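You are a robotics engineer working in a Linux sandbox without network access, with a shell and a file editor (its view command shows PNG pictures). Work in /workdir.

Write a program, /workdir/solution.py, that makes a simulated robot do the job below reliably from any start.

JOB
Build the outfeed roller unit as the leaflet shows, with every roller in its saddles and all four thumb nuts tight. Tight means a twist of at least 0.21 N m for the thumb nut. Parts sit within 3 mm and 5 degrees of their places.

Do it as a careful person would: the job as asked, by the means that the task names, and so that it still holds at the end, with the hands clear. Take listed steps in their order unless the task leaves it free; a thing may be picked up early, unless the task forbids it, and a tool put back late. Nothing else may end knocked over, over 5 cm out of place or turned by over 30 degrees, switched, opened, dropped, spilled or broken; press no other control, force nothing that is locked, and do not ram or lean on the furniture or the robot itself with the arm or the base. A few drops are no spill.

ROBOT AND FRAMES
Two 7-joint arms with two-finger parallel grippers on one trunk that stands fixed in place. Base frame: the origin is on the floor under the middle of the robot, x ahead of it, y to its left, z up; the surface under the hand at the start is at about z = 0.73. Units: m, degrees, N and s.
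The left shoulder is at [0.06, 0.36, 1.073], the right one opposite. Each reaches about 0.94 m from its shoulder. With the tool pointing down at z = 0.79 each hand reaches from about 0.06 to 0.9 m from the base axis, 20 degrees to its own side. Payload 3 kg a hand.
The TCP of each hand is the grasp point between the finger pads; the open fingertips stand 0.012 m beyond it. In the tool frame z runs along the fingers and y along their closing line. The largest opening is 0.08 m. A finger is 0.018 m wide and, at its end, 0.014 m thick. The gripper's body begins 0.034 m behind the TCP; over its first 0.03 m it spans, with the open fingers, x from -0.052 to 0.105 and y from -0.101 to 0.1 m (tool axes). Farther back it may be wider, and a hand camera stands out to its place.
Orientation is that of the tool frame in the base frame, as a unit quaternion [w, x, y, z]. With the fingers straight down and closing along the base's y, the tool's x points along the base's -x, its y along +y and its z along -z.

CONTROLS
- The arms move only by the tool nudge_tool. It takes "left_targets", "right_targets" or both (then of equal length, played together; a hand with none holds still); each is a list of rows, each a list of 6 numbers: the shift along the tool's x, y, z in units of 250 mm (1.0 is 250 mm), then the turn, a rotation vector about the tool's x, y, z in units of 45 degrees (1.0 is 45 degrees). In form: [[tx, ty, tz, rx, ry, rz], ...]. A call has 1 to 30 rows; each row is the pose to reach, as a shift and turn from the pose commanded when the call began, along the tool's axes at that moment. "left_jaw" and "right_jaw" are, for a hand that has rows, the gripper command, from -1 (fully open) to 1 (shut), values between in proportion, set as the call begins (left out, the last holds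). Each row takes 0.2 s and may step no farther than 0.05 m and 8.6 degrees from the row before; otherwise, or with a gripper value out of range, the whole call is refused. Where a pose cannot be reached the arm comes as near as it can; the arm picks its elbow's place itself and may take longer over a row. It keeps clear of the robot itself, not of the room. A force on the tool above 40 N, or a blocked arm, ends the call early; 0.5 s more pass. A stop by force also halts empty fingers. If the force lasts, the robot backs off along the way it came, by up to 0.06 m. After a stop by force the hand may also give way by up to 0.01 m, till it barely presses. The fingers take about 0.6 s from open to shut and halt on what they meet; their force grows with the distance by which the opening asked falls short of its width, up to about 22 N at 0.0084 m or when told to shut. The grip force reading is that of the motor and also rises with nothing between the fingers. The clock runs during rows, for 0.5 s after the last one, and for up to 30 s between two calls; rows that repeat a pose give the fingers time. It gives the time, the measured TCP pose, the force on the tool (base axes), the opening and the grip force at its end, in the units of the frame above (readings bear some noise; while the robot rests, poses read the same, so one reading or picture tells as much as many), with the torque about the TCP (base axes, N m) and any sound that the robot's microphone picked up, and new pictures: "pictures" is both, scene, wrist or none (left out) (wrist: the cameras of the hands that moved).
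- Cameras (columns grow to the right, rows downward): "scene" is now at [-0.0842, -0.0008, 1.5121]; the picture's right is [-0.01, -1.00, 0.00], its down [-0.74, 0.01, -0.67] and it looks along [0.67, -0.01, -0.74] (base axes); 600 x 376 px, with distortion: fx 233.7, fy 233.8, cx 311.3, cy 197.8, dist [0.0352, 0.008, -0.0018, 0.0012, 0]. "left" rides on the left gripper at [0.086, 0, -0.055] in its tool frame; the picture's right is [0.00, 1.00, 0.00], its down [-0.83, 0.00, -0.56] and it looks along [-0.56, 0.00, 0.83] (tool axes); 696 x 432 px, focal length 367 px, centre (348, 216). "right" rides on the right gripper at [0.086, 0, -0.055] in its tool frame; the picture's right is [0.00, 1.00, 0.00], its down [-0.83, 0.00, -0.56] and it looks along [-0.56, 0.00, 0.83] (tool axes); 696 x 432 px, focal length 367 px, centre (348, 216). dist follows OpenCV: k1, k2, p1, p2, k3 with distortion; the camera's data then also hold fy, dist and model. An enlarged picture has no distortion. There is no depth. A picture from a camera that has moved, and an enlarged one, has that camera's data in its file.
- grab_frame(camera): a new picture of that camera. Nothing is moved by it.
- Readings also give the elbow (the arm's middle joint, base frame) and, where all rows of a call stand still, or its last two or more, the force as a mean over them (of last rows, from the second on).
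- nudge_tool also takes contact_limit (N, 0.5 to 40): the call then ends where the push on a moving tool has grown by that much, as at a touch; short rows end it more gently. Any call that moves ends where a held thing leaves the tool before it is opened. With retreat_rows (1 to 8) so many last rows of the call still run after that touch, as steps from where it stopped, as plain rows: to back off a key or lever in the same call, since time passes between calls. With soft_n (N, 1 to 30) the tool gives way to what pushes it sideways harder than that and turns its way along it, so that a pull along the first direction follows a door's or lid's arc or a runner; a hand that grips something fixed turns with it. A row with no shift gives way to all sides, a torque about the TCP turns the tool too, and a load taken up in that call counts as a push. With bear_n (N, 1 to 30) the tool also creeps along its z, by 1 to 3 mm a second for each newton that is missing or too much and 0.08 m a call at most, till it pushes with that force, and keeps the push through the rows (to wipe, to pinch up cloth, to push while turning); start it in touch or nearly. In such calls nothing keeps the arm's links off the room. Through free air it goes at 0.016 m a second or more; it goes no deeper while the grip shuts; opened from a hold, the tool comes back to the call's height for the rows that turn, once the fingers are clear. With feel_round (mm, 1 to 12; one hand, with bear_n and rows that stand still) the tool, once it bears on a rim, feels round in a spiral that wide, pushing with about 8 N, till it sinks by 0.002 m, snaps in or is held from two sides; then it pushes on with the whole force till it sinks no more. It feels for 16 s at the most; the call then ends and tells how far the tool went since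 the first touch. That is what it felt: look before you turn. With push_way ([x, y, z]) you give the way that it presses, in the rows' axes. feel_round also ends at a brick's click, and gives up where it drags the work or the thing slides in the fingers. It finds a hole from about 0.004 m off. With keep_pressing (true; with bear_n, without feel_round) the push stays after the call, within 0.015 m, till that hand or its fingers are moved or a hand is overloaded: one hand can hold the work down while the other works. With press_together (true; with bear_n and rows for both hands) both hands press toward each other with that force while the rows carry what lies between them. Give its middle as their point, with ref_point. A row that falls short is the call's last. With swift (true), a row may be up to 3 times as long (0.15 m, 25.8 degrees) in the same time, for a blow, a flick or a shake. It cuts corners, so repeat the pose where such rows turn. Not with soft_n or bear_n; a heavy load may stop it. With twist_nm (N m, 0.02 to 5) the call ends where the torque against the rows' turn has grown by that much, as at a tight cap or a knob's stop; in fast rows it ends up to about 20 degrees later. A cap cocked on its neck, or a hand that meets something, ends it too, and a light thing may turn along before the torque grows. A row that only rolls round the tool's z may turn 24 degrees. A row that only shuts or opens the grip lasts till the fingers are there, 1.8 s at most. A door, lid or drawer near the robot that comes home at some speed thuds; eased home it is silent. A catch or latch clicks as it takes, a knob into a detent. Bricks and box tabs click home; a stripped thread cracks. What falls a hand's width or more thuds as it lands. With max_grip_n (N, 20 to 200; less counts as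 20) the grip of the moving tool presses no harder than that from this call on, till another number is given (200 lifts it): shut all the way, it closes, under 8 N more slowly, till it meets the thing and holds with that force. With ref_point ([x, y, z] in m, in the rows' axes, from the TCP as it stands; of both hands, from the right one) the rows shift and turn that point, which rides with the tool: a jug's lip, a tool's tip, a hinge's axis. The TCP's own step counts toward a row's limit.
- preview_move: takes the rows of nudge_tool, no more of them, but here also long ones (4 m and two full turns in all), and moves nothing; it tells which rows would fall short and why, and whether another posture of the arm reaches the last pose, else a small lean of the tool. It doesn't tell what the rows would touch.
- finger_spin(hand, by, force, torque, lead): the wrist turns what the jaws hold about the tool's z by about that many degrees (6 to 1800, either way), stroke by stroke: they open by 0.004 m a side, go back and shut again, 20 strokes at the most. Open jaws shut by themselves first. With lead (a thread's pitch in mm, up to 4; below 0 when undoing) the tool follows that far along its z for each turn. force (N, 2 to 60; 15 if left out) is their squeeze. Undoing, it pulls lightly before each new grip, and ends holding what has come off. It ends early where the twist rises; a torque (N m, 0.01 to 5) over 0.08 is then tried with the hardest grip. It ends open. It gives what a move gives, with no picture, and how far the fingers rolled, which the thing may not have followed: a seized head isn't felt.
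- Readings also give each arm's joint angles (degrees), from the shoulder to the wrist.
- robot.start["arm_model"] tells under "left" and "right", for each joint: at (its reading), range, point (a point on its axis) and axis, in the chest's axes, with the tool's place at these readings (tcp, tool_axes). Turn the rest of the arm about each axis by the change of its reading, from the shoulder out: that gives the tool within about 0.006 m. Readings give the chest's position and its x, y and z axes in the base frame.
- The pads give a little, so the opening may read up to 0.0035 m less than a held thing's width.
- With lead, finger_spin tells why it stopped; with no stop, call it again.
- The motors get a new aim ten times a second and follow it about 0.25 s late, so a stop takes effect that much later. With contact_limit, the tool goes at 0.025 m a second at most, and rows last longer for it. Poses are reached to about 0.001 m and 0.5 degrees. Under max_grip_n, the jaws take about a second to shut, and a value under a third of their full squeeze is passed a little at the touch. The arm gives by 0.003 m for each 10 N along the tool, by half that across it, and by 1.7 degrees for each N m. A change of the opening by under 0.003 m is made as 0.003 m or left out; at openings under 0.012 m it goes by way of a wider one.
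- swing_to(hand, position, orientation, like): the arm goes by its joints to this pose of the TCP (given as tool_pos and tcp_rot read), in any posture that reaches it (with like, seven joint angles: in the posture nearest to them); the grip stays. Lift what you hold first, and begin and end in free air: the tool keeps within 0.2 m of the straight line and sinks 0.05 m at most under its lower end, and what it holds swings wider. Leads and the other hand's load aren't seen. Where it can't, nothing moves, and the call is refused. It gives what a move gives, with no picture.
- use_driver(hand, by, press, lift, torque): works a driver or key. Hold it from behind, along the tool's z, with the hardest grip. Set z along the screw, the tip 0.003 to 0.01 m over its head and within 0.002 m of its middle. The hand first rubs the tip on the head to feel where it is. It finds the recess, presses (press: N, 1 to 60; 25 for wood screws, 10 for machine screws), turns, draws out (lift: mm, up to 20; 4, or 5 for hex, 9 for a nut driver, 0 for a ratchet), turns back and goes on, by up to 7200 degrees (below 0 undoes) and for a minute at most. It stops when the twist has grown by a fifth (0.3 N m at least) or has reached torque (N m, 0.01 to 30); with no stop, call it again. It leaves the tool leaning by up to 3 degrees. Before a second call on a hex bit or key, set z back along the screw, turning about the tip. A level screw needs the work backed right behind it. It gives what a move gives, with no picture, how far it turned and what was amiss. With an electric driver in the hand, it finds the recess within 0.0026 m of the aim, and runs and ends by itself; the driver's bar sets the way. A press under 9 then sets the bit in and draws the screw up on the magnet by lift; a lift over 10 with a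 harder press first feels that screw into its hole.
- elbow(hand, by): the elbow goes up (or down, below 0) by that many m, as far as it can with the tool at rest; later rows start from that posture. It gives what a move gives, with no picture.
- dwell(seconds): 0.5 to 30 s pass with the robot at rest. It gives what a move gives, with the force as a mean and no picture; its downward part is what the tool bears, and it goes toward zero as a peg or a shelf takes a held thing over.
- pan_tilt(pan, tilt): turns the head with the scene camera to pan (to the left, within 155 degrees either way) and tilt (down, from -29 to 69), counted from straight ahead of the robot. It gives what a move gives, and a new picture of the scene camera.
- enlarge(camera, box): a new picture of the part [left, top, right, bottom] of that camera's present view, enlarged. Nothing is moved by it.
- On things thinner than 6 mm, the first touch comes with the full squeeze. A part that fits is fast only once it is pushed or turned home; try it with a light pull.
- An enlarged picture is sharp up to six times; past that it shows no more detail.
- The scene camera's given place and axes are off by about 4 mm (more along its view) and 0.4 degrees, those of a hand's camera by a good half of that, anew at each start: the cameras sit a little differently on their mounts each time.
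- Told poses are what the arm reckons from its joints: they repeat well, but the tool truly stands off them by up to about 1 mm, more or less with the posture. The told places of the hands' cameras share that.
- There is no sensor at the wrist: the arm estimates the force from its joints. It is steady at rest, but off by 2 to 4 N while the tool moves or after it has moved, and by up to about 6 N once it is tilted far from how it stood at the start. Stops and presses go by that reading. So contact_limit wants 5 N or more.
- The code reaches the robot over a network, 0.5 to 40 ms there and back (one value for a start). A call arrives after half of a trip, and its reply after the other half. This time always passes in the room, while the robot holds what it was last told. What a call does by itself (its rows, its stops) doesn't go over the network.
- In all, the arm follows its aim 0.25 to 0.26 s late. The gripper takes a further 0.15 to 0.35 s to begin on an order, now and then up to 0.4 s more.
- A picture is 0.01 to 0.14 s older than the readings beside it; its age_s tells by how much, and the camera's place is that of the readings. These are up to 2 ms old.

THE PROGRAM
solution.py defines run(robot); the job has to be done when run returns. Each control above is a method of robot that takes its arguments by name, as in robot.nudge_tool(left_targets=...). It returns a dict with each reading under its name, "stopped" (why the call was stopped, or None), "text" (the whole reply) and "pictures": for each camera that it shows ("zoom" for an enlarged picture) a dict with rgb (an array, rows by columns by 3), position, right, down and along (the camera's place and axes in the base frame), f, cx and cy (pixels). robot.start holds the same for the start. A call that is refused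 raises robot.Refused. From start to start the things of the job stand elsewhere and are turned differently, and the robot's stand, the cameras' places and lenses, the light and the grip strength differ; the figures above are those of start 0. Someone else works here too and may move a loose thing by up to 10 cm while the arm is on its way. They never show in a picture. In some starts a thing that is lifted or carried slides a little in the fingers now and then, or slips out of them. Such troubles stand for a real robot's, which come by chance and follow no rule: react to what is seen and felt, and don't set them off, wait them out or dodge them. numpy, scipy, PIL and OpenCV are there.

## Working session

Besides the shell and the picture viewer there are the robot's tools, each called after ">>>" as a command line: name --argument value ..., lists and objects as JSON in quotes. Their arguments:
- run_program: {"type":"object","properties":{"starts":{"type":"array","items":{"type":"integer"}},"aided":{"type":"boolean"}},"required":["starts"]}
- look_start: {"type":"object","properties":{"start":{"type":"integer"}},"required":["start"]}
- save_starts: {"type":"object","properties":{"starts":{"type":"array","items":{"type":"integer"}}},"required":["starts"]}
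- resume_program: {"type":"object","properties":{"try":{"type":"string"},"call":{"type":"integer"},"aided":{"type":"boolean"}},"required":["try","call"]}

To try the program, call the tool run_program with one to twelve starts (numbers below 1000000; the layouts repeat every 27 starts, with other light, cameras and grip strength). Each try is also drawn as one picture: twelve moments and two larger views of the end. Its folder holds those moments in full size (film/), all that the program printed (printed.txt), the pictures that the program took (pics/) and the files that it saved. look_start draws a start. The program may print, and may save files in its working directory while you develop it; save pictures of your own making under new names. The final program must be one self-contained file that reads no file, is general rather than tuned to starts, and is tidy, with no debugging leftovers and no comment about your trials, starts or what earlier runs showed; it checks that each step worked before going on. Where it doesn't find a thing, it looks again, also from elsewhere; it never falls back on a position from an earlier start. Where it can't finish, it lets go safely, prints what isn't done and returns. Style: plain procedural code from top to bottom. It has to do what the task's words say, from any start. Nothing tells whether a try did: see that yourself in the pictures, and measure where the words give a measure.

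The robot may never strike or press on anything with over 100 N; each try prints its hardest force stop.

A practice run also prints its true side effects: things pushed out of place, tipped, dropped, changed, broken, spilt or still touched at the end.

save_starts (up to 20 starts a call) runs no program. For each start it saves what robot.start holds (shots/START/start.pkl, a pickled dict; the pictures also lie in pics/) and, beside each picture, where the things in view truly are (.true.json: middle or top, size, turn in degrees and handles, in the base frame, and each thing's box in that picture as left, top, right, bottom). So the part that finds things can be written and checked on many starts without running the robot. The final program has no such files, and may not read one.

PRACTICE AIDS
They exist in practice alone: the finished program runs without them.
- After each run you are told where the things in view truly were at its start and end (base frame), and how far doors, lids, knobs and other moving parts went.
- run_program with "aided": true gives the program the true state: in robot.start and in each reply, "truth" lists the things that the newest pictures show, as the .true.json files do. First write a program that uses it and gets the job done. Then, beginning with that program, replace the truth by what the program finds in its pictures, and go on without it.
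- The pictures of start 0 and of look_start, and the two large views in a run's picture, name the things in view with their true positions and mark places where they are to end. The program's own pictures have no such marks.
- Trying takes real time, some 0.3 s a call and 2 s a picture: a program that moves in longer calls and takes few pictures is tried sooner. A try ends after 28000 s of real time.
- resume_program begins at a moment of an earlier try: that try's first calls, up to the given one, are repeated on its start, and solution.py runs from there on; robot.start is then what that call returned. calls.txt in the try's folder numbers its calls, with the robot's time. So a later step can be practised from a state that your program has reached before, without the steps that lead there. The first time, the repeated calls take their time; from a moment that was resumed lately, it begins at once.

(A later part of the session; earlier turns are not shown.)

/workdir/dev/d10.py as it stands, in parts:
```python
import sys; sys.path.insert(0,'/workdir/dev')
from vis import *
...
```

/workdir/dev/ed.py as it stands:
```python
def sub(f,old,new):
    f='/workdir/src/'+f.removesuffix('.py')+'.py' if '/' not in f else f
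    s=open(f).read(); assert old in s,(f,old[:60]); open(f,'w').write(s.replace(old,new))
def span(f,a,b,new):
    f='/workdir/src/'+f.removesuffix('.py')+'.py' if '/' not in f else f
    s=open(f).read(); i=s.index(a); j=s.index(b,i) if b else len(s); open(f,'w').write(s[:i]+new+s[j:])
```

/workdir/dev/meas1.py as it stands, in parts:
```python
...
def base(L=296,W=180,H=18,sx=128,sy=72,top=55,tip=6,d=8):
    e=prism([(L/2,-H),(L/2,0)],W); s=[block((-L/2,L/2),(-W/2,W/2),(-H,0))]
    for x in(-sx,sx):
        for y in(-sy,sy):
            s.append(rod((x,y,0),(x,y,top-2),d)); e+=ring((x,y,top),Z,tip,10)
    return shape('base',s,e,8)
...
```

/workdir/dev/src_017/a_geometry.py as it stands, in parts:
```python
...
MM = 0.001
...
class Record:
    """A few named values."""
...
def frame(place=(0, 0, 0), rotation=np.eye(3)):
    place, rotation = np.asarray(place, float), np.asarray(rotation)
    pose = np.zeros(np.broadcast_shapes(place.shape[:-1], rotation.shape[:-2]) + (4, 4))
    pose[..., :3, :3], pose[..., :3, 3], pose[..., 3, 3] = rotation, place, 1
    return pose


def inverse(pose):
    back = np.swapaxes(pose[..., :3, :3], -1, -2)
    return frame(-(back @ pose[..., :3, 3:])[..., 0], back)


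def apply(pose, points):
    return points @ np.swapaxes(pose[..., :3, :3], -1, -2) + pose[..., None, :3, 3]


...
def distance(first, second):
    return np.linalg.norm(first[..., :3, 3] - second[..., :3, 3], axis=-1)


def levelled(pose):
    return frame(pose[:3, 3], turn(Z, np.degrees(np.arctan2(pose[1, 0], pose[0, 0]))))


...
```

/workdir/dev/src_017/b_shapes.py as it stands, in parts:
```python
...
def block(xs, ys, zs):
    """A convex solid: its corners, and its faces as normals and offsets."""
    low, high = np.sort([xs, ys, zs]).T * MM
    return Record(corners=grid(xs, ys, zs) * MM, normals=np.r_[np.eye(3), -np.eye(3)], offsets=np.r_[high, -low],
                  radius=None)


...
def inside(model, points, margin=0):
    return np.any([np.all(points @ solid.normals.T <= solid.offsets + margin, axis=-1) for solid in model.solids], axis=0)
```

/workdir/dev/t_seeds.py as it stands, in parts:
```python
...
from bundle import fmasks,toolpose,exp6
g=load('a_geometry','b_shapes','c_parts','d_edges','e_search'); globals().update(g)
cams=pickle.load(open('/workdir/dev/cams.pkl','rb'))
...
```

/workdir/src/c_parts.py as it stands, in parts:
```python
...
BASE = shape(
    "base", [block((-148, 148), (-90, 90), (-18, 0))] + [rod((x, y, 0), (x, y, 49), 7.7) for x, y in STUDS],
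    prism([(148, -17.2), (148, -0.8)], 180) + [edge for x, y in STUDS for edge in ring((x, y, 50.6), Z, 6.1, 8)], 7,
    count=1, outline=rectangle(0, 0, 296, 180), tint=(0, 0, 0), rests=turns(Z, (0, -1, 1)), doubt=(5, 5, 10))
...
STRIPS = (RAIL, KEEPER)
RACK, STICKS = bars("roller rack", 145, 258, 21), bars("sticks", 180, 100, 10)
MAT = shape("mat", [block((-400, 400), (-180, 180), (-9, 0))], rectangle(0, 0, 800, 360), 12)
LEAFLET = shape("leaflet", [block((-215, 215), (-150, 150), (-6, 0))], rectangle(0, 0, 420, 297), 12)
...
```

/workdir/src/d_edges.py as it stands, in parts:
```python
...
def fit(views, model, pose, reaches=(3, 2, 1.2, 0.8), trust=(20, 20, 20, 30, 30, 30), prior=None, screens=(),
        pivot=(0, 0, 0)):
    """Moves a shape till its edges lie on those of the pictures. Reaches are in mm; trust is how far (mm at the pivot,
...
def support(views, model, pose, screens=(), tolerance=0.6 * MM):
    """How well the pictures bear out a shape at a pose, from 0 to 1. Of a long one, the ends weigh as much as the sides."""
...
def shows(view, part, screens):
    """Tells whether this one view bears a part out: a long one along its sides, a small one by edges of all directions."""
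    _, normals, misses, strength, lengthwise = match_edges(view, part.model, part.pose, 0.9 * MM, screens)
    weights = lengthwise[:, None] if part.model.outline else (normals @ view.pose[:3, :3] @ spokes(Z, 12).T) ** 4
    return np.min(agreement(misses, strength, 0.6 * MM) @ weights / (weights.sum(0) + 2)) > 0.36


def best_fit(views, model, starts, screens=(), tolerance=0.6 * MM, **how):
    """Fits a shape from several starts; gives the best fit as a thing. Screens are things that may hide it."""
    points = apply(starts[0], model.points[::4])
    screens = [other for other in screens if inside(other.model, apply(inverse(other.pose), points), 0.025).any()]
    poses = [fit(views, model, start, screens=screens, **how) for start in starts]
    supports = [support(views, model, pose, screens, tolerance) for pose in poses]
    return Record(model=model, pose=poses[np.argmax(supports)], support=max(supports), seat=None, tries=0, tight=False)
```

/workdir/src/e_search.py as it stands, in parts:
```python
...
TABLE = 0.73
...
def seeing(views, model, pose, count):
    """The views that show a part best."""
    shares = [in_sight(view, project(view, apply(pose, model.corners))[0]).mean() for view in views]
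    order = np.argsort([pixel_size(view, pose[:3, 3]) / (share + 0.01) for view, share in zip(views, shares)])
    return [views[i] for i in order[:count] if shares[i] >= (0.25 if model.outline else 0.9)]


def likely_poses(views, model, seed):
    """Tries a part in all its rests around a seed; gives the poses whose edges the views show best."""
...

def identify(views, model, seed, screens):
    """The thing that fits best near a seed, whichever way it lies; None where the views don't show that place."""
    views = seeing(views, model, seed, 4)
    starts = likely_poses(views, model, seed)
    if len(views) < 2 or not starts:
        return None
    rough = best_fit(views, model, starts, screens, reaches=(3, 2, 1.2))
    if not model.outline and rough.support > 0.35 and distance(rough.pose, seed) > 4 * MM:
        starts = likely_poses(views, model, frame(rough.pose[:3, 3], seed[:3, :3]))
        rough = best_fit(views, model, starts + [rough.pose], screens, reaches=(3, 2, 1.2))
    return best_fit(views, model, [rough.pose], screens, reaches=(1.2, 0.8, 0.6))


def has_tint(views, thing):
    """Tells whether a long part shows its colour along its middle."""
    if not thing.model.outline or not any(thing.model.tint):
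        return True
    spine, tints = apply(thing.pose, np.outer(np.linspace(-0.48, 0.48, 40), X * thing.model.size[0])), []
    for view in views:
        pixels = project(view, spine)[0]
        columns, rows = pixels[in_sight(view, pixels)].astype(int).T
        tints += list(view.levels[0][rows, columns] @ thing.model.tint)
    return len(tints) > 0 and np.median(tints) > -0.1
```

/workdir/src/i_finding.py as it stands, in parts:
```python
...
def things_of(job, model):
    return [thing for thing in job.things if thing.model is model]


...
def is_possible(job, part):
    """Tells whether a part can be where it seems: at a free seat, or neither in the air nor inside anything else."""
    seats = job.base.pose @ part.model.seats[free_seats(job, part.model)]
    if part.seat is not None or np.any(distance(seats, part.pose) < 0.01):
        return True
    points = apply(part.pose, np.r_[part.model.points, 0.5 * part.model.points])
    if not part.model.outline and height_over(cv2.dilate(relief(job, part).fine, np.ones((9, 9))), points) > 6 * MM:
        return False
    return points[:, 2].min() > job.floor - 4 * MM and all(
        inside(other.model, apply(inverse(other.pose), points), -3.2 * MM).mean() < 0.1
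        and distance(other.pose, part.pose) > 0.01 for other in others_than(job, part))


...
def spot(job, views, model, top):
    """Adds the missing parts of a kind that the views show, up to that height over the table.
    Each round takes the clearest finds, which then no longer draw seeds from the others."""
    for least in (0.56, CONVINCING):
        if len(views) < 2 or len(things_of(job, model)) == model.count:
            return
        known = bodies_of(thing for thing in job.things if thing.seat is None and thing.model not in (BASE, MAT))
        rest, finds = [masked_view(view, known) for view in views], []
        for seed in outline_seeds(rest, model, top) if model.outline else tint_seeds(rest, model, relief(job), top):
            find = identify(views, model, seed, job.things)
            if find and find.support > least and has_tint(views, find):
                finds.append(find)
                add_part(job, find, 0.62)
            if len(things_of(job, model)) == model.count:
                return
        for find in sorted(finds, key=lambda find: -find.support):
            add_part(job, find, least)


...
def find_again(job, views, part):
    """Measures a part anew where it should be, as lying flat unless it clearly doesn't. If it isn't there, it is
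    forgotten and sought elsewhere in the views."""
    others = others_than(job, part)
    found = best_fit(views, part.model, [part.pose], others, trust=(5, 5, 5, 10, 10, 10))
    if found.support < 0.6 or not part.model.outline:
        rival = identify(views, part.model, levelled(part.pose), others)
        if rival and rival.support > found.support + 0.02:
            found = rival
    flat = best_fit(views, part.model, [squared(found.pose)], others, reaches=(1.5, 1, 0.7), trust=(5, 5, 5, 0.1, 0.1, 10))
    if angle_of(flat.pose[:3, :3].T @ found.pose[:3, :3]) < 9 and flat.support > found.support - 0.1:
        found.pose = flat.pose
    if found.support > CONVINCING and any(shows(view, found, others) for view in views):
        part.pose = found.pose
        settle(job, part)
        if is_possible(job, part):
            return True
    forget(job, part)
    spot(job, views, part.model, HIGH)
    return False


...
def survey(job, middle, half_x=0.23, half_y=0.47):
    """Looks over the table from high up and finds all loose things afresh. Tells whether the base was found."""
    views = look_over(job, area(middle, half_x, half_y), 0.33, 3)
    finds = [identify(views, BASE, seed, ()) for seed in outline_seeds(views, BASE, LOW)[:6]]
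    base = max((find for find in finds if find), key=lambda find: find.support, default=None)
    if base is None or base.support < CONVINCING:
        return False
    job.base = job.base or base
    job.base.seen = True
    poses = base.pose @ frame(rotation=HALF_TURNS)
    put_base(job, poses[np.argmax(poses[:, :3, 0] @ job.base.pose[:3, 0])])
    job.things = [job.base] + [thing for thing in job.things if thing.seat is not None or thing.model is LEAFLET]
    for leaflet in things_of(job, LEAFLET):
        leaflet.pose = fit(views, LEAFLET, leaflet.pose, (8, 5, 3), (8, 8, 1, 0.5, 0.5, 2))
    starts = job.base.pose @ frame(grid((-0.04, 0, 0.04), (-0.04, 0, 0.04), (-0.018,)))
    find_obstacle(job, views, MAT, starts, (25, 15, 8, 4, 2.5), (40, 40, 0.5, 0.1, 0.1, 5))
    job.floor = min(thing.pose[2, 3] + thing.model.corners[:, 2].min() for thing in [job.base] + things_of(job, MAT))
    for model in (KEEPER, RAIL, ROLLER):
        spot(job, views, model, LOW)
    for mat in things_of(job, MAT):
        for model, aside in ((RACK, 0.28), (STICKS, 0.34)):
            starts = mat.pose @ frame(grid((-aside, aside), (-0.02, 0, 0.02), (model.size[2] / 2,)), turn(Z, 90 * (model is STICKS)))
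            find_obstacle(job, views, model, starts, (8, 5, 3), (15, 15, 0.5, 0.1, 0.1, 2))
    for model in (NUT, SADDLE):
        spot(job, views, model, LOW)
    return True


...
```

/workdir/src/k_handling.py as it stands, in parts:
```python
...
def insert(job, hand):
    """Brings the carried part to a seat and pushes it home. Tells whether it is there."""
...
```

```bash
cd /workdir && cat > /tmp/e1.py <<'E'
import sys; sys.path.insert(0,'/workdir/dev')
from ed import *
span('d_edges', "def best_fit(", None, '''def fits(views, model, starts, screens=(), tolerance=0.6 * MM, **how):
    """Fits a shape from several starts, and gives the fits as things. Screens are things that may hide it."""
    points = apply(starts[0], model.points[::4])
    screens = [other for other in screens if inside(other.model, apply(inverse(other.pose), points), 0.025).any()]
    poses = [fit(views, model, start, screens=screens, **how) for start in starts]
    return [Record(model=model, pose=pose, support=support(views, model, pose, screens, tolerance), seat=None, tries=0, tight=False)
            for pose in poses]


def best_fit(*what, **how):
    return max(fits(*what, **how), key=lambda find: find.support)
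''')
span('e_search', "def identify(", "def has_tint(", '''def is_sunk(find, things):
    """Tells whether a find reaches into the table, the mat or the base."""
    corners = apply(find.pose, find.model.corners)
    grounds = [thing for thing in things if thing.model in (MAT, BASE)]
    return corners[:, 2].min() < TABLE - 4 * MM or any(
        inside(ground.model, apply(inverse(ground.pose), corners), -3.5 * MM).any() for ground in grounds)


def likeliest(finds, things):
    return max(finds, key=lambda find: find.support - 0.25 * is_sunk(find, things))


def identify(views, model, seed, screens):
    """The thing that fits best near a seed, whichever way it lies; None where the views don't show that place."""
    views = seeing(views, model, seed, 4)
    starts = likely_poses(views, model, seed)
    if len(views) < 2 or not starts:
        return None
    rough = likeliest(fits(views, model, starts, screens, reaches=(3, 2, 1.2)), screens)
    if not model.outline and rough.support > 0.35 and (distance(rough.pose, seed) > 4 * MM or is_sunk(rough, screens)):
        middle = rough.pose[:3, 3] + 0.01 * Z * is_sunk(rough, screens)
        starts = likely_poses(views, model, frame(middle, seed[:3, :3]))
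        rough = likeliest(fits(views, model, starts + [rough.pose], screens, reaches=(3, 2, 1.2)), screens)
    return best_fit(views, model, [rough.pose], screens, reaches=(1.2, 0.8, 0.6))


''')
sub('c_parts', "[block((-400, 400), (-180, 180), (-9, 0))]", "[block((-400, 400), (-180, 180), (-30, 0))]")
sub('i_finding', "job.floor = min(thing.pose[2, 3] + thing.model.corners[:, 2].min() for thing in [job.base] + things_of(job, MAT))",
  "job.floor = min([job.base.pose[2, 3] - 0.018] + [mat.pose[2, 3] - 0.009 for mat in things_of(job, MAT)])")
sub('i_finding', '''    return points[:, 2].min() > job.floor - 4 * MM and all(
        inside(other.model, apply(inverse(other.pose), points), -3.2 * MM).mean() < 0.1
''', '''    return not is_sunk(part, job.things) and all(
        inside(other.model, apply(inverse(other.pose), points), -3.2 * MM).mean() < 0.1
''')
sub('i_finding', '''    if found.support < 0.6 or not part.model.outline:
        rival = identify(views, part.model, levelled(part.pose), others)
        if rival and rival.support > found.support + 0.02:
            found = rival
''', '''    if found.support < 0.6 or not part.model.outline:
        found = likeliest([found, identify(views, part.model, levelled(part.pose), others) or found], others)
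''')
sub('i_finding', "if find and find.support > least and has_tint(views, find):", "if find and find.support > least and is_borne_out(views, find, job.things):")
sub('e_search', '''def has_tint(views, thing):
    """Tells whether a long part shows its colour along its middle."""
    if not thing.model.outline or not any(thing.model.tint):
        return True
    spine, tints = apply(thing.pose, np.outer(np.linspace(-0.48, 0.48, 40), X * thing.model.size[0])), []
''', '''def is_borne_out(views, find, screens):
    """Tells whether two views show a find each by itself, and a long one also shows its colour along its middle."""
    if sum(shows(view, find, screens) for view in seeing(views, find.model, find.pose, 5)) < 2:
        return False
    if find.model not in STRIPS:
        return True
    spine, tints = apply(find.pose, np.outer(np.linspace(-0.48, 0.48, 40), X * find.model.size[0])), []
''')
sub('e_search', "@ thing.model.tint)", "@ find.model.tint)")
E
python3 /tmp/e1.py; cat dev/d10.py; ls dev; grep -n "LEAFLET\|MAT" src/*.py | cut -c1-140
```

```text
import sys; sys.path.insert(0,'/workdir/dev')
from vis import *
import glob,os
g={}
for f in sorted(glob.glob('/workdir/src/*.py')): exec(compile(open(f).read(),f,'exec'),g)
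globals().update(g)
STARTS=[0,1,2,3,5,6,7,8,9,10,12,13]
def raw(s):
    d=pickle.load(open(f'/workdir/runs/010_start{s}/data.pkl','rb'))
    for h,p,t in d['shots']:
        im=cv2.imdecode(p['rgb'],1); H,W=432,696
        hs=[joined(im[t:t+H,:W],im[t:t+H,W:]).swapaxes(0,1) for t in (0,H)]
        p['rgb']=np.ascontiguousarray(joined(*hs).swapaxes(0,1)).clip(0,255).astype(np.uint8)
    return d
def fakejob():
    return Record(corrections={h:np.eye(4) for h in HANDS},readings={h+'_grip_width':.08 for h in HANDS},things=[],tried=[],mounts={h:frame((.0856,0,-.0545),turn(Y,-34.18)@turn(Z,90)) for h in HANDS},shots={h:[] for h in HANDS},floor=TABLE,base=None,load=None,last_seen=None,hand='right',chance=np.random.default_rng(0),shoulders={h:np.array([.06,.36*SIDE[h],1.073]) for h in HANDS})
def data(s):
    d=raw(s); job=fakejob()
    for h in HANDS: calibrate(job,h,[p for hh,p,t in d['shots'] if hh==h])
    V=[tool_view(job,h,p) for h,p,t in d['shots']]
    for v,(h,p,t) in zip(V,d['shots']): v.hand=h; v.rgb=p['rgb']
    return job,V,d
def loadjob(s):
    job=fakejob(); T,job.floor=pickle.load(open(f'/workdir/dev/job{s}.pkl','rb'))
    M={m.name:m for m in (*PARTS,BASE,MAT,RACK,STICKS,LEAFLET)}
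    job.things=[Record(model=M[n],pose=p,support=su,seat=None,tries=0) for n,p,su in T]; job.base=job.things[0]
    return job
again.py
brief.py
bundle.py
cams.pkl
d10.py
ed.py
exp1.py
exp2.py
exp3.py
exp4.py
exp5.py
exp6.py
h_keeper.py
hk.sh
job0.pkl
job1.pkl
job10.pkl
job12.pkl
job13.pkl
job2.pkl
job3.pkl
job5.pkl
job6.pkl
job7.pkl
job8.pkl
job9.pkl
lib0.py
lib1.py
load.py
log.sh
meas1.py
meas2.py
meas3.py
meas4.py
meas5.py
meas6.py
meas7.py
mk.py
mont.py
respot.py
rl.py
seg.sh
sol_017.py
src_012
src_015
src_017
t1.py
t_plan.py
t_seeds.py
t_seeds2.py
t_survey.py
t_vis.py
tile.py
trace.py
vis.py
why.py
src/c_parts.py:86:MAT = shape("mat", [block((-400, 400), (-180, 180), (-30, 0))], rectangle(0, 0, 800, 360), 12)
src/c_parts.py:87:LEAFLET = shape("leaflet", [block((-215, 215), (-150, 150), (-6, 0))], rectangle(0, 0, 420, 297), 12)
src/e_search.py:147:    grounds = [thing for thing in things if thing.model in (MAT, BASE)]
src/i_finding.py:76:        known = bodies_of(thing for thing in job.things if thing.seat is None and thing.model not in (BASE, MAT))
src/i_finding.py:156:    find_obstacle(job, [view], LEAFLET, starts, (25, 15, 8, 4), (30, 30, 1, 0.5, 0.5, 8))
src/i_finding.py:171:    job.things = [job.base] + [thing for thing in job.things if thing.seat is not None or thing.model is LEAFLET]
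src/i_finding.py:172:    for leaflet in things_of(job, LEAFLET):
src/i_finding.py:173:        leaflet.pose = fit(views, LEAFLET, leaflet.pose, (8, 5, 3), (8, 8, 1, 0.5, 0.5, 2))
src/i_finding.py:175:    find_obstacle(job, views, MAT, starts, (25, 15, 8, 4, 2.5), (40, 40, 0.5, 0.1, 0.1, 5))
src/i_finding.py:176:    job.floor = min([job.base.pose[2, 3] - 0.018] + [mat.pose[2, 3] - 0.009 for mat in things_of(job, MAT)])
src/i_finding.py:179:    for mat in things_of(job, MAT):
```

```bash
cd /workdir && cat dev/t_survey.py; (./py dev/t_survey.py 0 1 2 3 5 6 > /tmp/s1.txt 2>&1 & ./py dev/t_survey.py 7 8 9 10 12 13 > /tmp/s2.txt 2>&1; wait); cut -c1-220 /tmp/s1.txt /tmp/s2.txt | head -70
```

```text
import sys; sys.path.insert(0,'/workdir/dev')
from d10 import *
np.set_printoptions(precision=3,suppress=True,linewidth=200)
for s in map(int,sys.argv[1:]):
    job,V,d=data(s); t0=time.time()
    g['look_over']=lambda *a:V; g['park']=lambda *a:None
    job.robot=Record(pan_tilt=lambda **k:dict(pictures=dict(scene=d['scene'])),enlarge=lambda **k:dict(pictures=dict(zoom=d['scene'])))
    mid=overview(job); t1=time.time()
    survey(job,mid); print('start',s,'%.0f+%.0fs'%(t1-t0,time.time()-t1),'floor %.4f'%job.floor,end=' ')
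    for m in (LEAFLET,):
        for t in things_of(job,m): print(m.name[:4],'%.2f'%t.support,np.round((t.pose-job.base.pose)[:3,3]*1e3).astype(int),end=' ')
    for m in (BASE,)+PARTS:
        T=[t for t in d['truth'] if m.name.split()[-1] in t['name']]
        print(m.name[:3],*['%.0f'%(100*t.support)+('' if len(T)<m.count or min(np.linalg.norm(t.pose[:3,3]-u['centre']) for u in T)<.005 else '!') for t in things_of(job,m)],'' if len(things_of(job,m))==m.count else 'MISSING',end='| ')
    print(flush=True)
    pickle.dump(([(t.model.name,t.pose,t.support) for t in job.things],job.floor),open(f'/workdir/dev/job{s}.pkl','wb'))
start 0 3+30s floor 0.7291 leaf 0.82 [314 -38 104] bas 75 | sid 71 76 | sad 75 73 80 64 78 65 72 71 | rol 74 67 68 65 | kee 77 78 | thu 70 75 74 74 | 
start 1 3+72s floor 0.7286 leaf 0.78 [321  69 103] bas 81 | sid 73 71 | sad 71 66 81 73 75 73 77 MISSING| rol 65 69 58 58 | kee 79 79 | thu 71 74 71 72 | 
start 2 3+121s floor 0.7307 leaf 0.78 [320 -11 103] bas 60 | sid 77 54 | sad 62 57 54 MISSING| rol 64 62 65 61 | kee 60 59 | thu 64 56 MISSING| 
start 3 4+131s floor 0.7287 leaf 0.77 [326 -32 102] bas 64 | sid 65 66 | sad 70 67 69 73 70 MISSING| rol 71 69 68 53 | kee 72 74 | thu MISSING| 
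start 5 3+25s floor 0.7289 leaf 0.76 [317 -26 102] bas 75 | sid 63 71 | sad 66 77 73 69 71 71 78 71 | rol 66 65 65 64 | kee 76 76 | thu 69 74 69 74 | 
start 6 3+31s floor 0.7301 leaf 0.74 [306  55 101] bas 71 | sid 71 69 | sad 74 64 69 74 71 69 69 69 | rol 68 68 65 62 | kee 71 76 | thu 69 69 75 74 | 
start 7 3+57s floor 0.7293 leaf 0.76 [345  41 102] bas 70 | sid 71 79 | sad 76 75 79 80 79 83 81 61 | rol 68 67 61 61 | kee 80 82 | thu 74 73 71 73 | 
start 8 3+25s floor 0.7295 leaf 0.74 [329  58 102] bas 76 | sid 67 69 | sad 65 75 70 75 77 72 73 75 | rol 64 65 62 62 | kee 79 79 | thu 74 72 70 66 | 
start 9 3+37s floor 0.7296 leaf 0.66 [318 -38 103] bas 64 | sid 73 71 | sad 73 75 72 72 78 66 76 71 | rol 67 67 64 54 | kee 77 80 | thu 72 77 71 75 | 
start 10 3+29s floor 0.7296 leaf 0.74 [301 -29 104] bas 70 | sid 71 61 | sad 69 72 69 70 74 67 70 63 | rol 63 65 63 63 | kee 67 70 | thu 68 68 68 65 | 
start 12 4+28s floor 0.7284 leaf 0.79 [299 -32 105] bas 75 | sid 71 78 | sad 71 72 74 70 67 72 75 71 | rol 65 62 63 63 | kee 77 75 | thu 68 71 73 65 | 
start 13 4+58s floor 0.7307 leaf 0.83 [315 -40 102] bas 60 | sid 64 64 | sad 68 72 66 63 77 72 69 62 | rol 73 72 65 72 | kee 75 73 | thu 68 73 67 60 | 
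```

```bash
cd /workdir && ls && wc -l src/*.py && cat src/e_search.py
```

```text
dev
pics
py
runs
shots
solution.py
src
start0
v
   80 src/a_geometry.py
   76 src/b_shapes.py
   94 src/c_parts.py
  176 src/d_edges.py
  181 src/e_search.py
   71 src/f_motion.py
  153 src/g_room.py
  104 src/h_looking.py
  200 src/i_finding.py
  140 src/j_planning.py
  248 src/k_handling.py
   79 src/l_job.py
 1602 total


# ---------------------------------------------------------------- finding the parts

TABLE = 0.73
CELL = 2.5 * MM
CORNER = np.array([0.25, -0.75])
CELLS = (330, 600)
BINS = 12


def pixel_size(view, place):
    return np.linalg.norm(place - view.eye) / view.focal


def level_for(view, place, size):
    """The level of a view's pyramid whose pixels come nearest to that size at that place."""
    return int(np.clip(np.log2(size / pixel_size(view, place)) + 0.5, 0, 4))


def from_above(view, image, height):
    """A picture (at any level of its pyramid) laid on the level grid at that height, and where it is valid."""
    lens = np.array([[view.focal, 0, view.centre[0]], [0, view.focal, view.centre[1]], [0, 0, 1]])
    mapping = lens @ view.pose[:3, :3].T @ np.c_[Y * CELL, X * CELL, np.r_[CORNER, height] - view.eye]
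    scale = 2.0 ** np.round(np.log2(image.shape[1] / view.open.shape[1]))
    laid = cv2.warpPerspective(image, np.diag([scale, scale, 1]) @ mapping, CELLS[::-1],
                               flags=cv2.INTER_LINEAR | cv2.WARP_INVERSE_MAP, borderMode=cv2.BORDER_REPLICATE)
    valid = cv2.warpPerspective(view.open, mapping, CELLS[::-1], flags=cv2.INTER_NEAREST | cv2.WARP_INVERSE_MAP)
    near = cv2.circle(np.zeros(CELLS, np.uint8), tuple(((view.eye[:2] - CORNER) / CELL)[::-1].astype(int).tolist()),
                      int(1.6 * (view.eye[2] - height) / CELL), 1, -1)
    return laid, cv2.erode(valid & near, np.ones((3, 3)))


def directed_edges(image):
    """For each direction of edge (counted from the rows' way towards the columns'), its strength from 0 to 1."""
    down, right = (cv2.Sobel(image, cv2.CV_32F, *order, scale=0.25) for order in ((0, 1), (1, 0)))
    dd, rr, dr = (cv2.GaussianBlur(cv2.transform(product, np.ones((1, 3))), (3, 3), 0.6)
                  for product in (down * down, right * right, down * right))
    slopes = [np.sqrt(np.maximum(dd * np.float32(s * s) + rr * np.float32(c * c) - dr * np.float32(2 * s * c), 0))
              for s, c in ((np.sin(a), np.cos(a)) for a in np.arange(BINS) * np.pi / BINS)]
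    clean = np.maximum(np.array(slopes) - 1.5 * np.roll(slopes, BINS // 2, axis=0), 0)
    return clean / (clean + 0.12)


def direction_bin(along):
    return np.round(np.arctan2(along[..., 1], along[..., 0]) / np.pi * BINS).astype(int) % BINS


def best_peaks(scores, apart, count):
    """The cells of the highest local maxima."""
    rows, columns = np.nonzero((scores >= cv2.dilate(scores, np.ones((apart, apart)))) & (scores > 0))
    order = np.argsort(-scores[rows, columns])[:count]
    return list(zip(rows[order], columns[order]))


def plan_of(views, height, tint):
    """Seen from above: the edges that the views agree on at that height, and last where they show a tint."""
    total, count = np.zeros((BINS + 1,) + CELLS, np.float32), np.zeros(CELLS, np.float32)
    for view in views:
        laid, valid = from_above(view, view.levels[level_for(view, np.r_[view.eye[:2], height], 0.7 * CELL)], height)
        left, top, wide, high = cv2.boundingRect(valid)
        part = slice(top, top + high), slice(left, left + wide)
        if min(wide, high) > 4:
            layers = [cv2.dilate(edges, np.ones((2, 2))) for edges in directed_edges(laid[part])]
            total[(...,) + part] += np.array(layers + [np.clip(laid[part] @ np.float32(tint), 0, 1)]) * valid[part]
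            count += valid
    return np.pad((255 * total / (count + 0.2)).astype(np.uint8), ((0, 0), (80, 80), (80, 80)))


def outline_seeds(views, model, top):
    """Poses at which a long part's outline lies on edges and its middle has its tint, the likeliest first."""
    flat = shape("outline", model.solids, model.outline, 10)
    outline, tangents = flat.points, flat.tangents
    spine = np.outer(np.linspace(-0.48, 0.48, len(outline) // 2), X * model.size[0])
    best, choice = np.zeros(CELLS, np.float32), np.zeros(CELLS + (2,))
    for height in TABLE - model.corners[:, 2].min() + np.arange(0, top, 9 * MM):
        plan = plan_of(views, height + outline[0, 2], model.tint)
        for yaw in np.arange(0, 180, 0.7 / model.size[0]):
            cells = np.round(np.r_[outline, spine] @ turn(Z, yaw).T / CELL).astype(int) + 80
            layers = np.r_[direction_bin(tangents @ turn(Z, yaw).T), [BINS] * len(spine)]
            score = np.zeros(CELLS, np.uint16)
            for (row, column, _), layer in zip(cells, layers):
                score += plan[layer, row:row + CELLS[0], column:column + CELLS[1]]
            better = score > best
            best[better], choice[better] = score[better], (height, yaw)
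    return [frame(np.r_[CORNER + np.multiply(cell, CELL), choice[cell][0]], turn(Z, choice[cell][1]))
            for cell in best_peaks(best, 9, 6 + 6 * model.count)]


def tint_seeds(views, model, maps, top):
    """Places just over a surface at which several views show a compact patch of a small part's tint, the likeliest first."""
    patches = []
    for view in views:
        below = np.r_[view.eye[:2], TABLE]
        level = level_for(view, below, 2 * MM)
        size = model.size[0] / pixel_size(view, below) / 2 ** level
        tint = cv2.GaussianBlur(view.levels[level] @ np.float32(model.tint), (0, 0), size / 10)
        around = np.sort([np.roll(tint, np.round(1.1 * size * out[:2]).astype(int), (0, 1)) for out in spokes(Z, 16)], axis=0)
        stands_out = np.clip(tint - (around[9] + around[13]) / 2, 0, None)
        patches.append(cv2.GaussianBlur(stands_out / (stands_out + 0.4), (0, 0), size / 5))
    heights, scores = TABLE + np.arange(0.008, top, 0.006), []
    lowest, highest = (cv2.resize(level, CELLS[::-1], interpolation=cv2.INTER_NEAREST) for level in (maps.fine, maps.coarse))
    for height in heights:
        laid, valid = (np.array(a) for a in zip(*(from_above(v, patch, height) for v, patch in zip(views, patches))))
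        seen = laid * valid
        score = np.sort(seen, axis=0)[-2] + seen.sum(0) / (valid.sum(0, dtype=np.float32) + 0.5)
        scores.append(score * (height > lowest) * (height < highest + 0.024))
    return [frame(np.r_[CORNER + np.multiply(cell, CELL), heights[np.argmax([score[cell] for score in scores])]])
            for cell in best_peaks(np.max(scores, axis=0), 7, 12 + 5 * model.count)]


def seeing(views, model, pose, count):
    """The views that show a part best."""
    shares = [in_sight(view, project(view, apply(pose, model.corners))[0]).mean() for view in views]
    order = np.argsort([pixel_size(view, pose[:3, 3]) / (share + 0.01) for view, share in zip(views, shares)])
    return [views[i] for i in order[:count] if shares[i] >= (0.25 if model.outline else 0.9)]


def likely_poses(views, model, seed):
    """Tries a part in all its rests around a seed; gives the poses whose edges the views show best."""
    poses, scores, place = seed @ frame(rotation=model.rests), 0, seed[:3, 3]
    shifts = grid(*[np.arange(-reach, reach + 0.1, 2.5) * MM for reach in model.doubt]) @ seed[:3, :3].T
    for view in views:
        level = level_for(view, place, (1.6 if model.outline else 0.9) * MM)
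        points, tangents, seen = visible_edges(model, poses, view.eye)
        pixels = project(view, points)[0]
        seen &= in_sight(view, pixels)
        if not seen.any(axis=1).all():
            continue
        directions = direction_bin((project(view, points + tangents * MM)[0] - pixels)[..., ::-1])[seen]
        spots = np.round(pixels[seen] / 2 ** level).astype(int)
        moves = np.round((project(view, place + shifts)[0] - project(view, place)[0]) / 2 ** level).astype(int)
        low = spots.min(0) + moves.min(0) - 2
        wide, high = (spots.max(0) + moves.max(0) + 3 - low).tolist()
        window = cv2.warpAffine(view.levels[level], np.c_[np.eye(2), -low], (wide, high), borderMode=cv2.BORDER_REPLICATE)
        strength = np.array([cv2.GaussianBlur(cv2.dilate(edges, np.ones((2, 2))), (3, 3), 0) for edges in directed_edges(window)])
        moves, back = np.unique(moves @ (1, wide), return_inverse=True)
        index = directions * wide * high + (spots - low) @ (1, wide)
        sums = np.add.reduceat(strength.ravel()[index[:, None] + moves], np.r_[0, np.cumsum(seen.sum(1))[:-1]])
        scores = scores + (sums / (seen.sum(1, keepdims=True) + 10))[:, back]
    return [shifted(poses[i], shifts[scores[i].argmax()]) for i in np.argsort(-scores.max(1))[:6]] if np.ndim(scores) else []


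def is_sunk(find, things):
    """Tells whether a find reaches into the table, the mat or the base."""
    corners = apply(find.pose, find.model.corners)
    grounds = [thing for thing in things if thing.model in (MAT, BASE)]
    return corners[:, 2].min() < TABLE - 4 * MM or any(
        inside(ground.model, apply(inverse(ground.pose), corners), -3.5 * MM).any() for ground in grounds)


def likeliest(finds, things):
    return max(finds, key=lambda find: find.support - 0.25 * is_sunk(find, things))


def identify(views, model, seed, screens):
    """The thing that fits best near a seed, whichever way it lies; None where the views don't show that place."""
    views = seeing(views, model, seed, 4)
    starts = likely_poses(views, model, seed)
    if len(views) < 2 or not starts:
        return None
    rough = likeliest(fits(views, model, starts, screens, reaches=(3, 2, 1.2)), screens)
    if not model.outline and rough.support > 0.35 and (distance(rough.pose, seed) > 4 * MM or is_sunk(rough, screens)):
        middle = rough.pose[:3, 3] + 0.01 * Z * is_sunk(rough, screens)
        starts = likely_poses(views, model, frame(middle, seed[:3, :3]))
        rough = likeliest(fits(views, model, starts + [rough.pose], screens, reaches=(3, 2, 1.2)), screens)
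    return best_fit(views, model, [rough.pose], screens, reaches=(1.2, 0.8, 0.6))


def is_borne_out(views, find, screens):
    """Tells whether two views show a find each by itself, and a long one also shows its colour along its middle."""
    if sum(shows(view, find, screens) for view in seeing(views, find.model, find.pose, 5)) < 2:
        return False
    if find.model not in STRIPS:
        return True
    spine, tints = apply(find.pose, np.outer(np.linspace(-0.48, 0.48, 40), X * find.model.size[0])), []
    for view in views:
        pixels = project(view, spine)[0]
        columns, rows = pixels[in_sight(view, pixels)].astype(int).T
        tints += list(view.levels[0][rows, columns] @ find.model.tint)
    return len(tints) > 0 and np.median(tints) > -0.1
```

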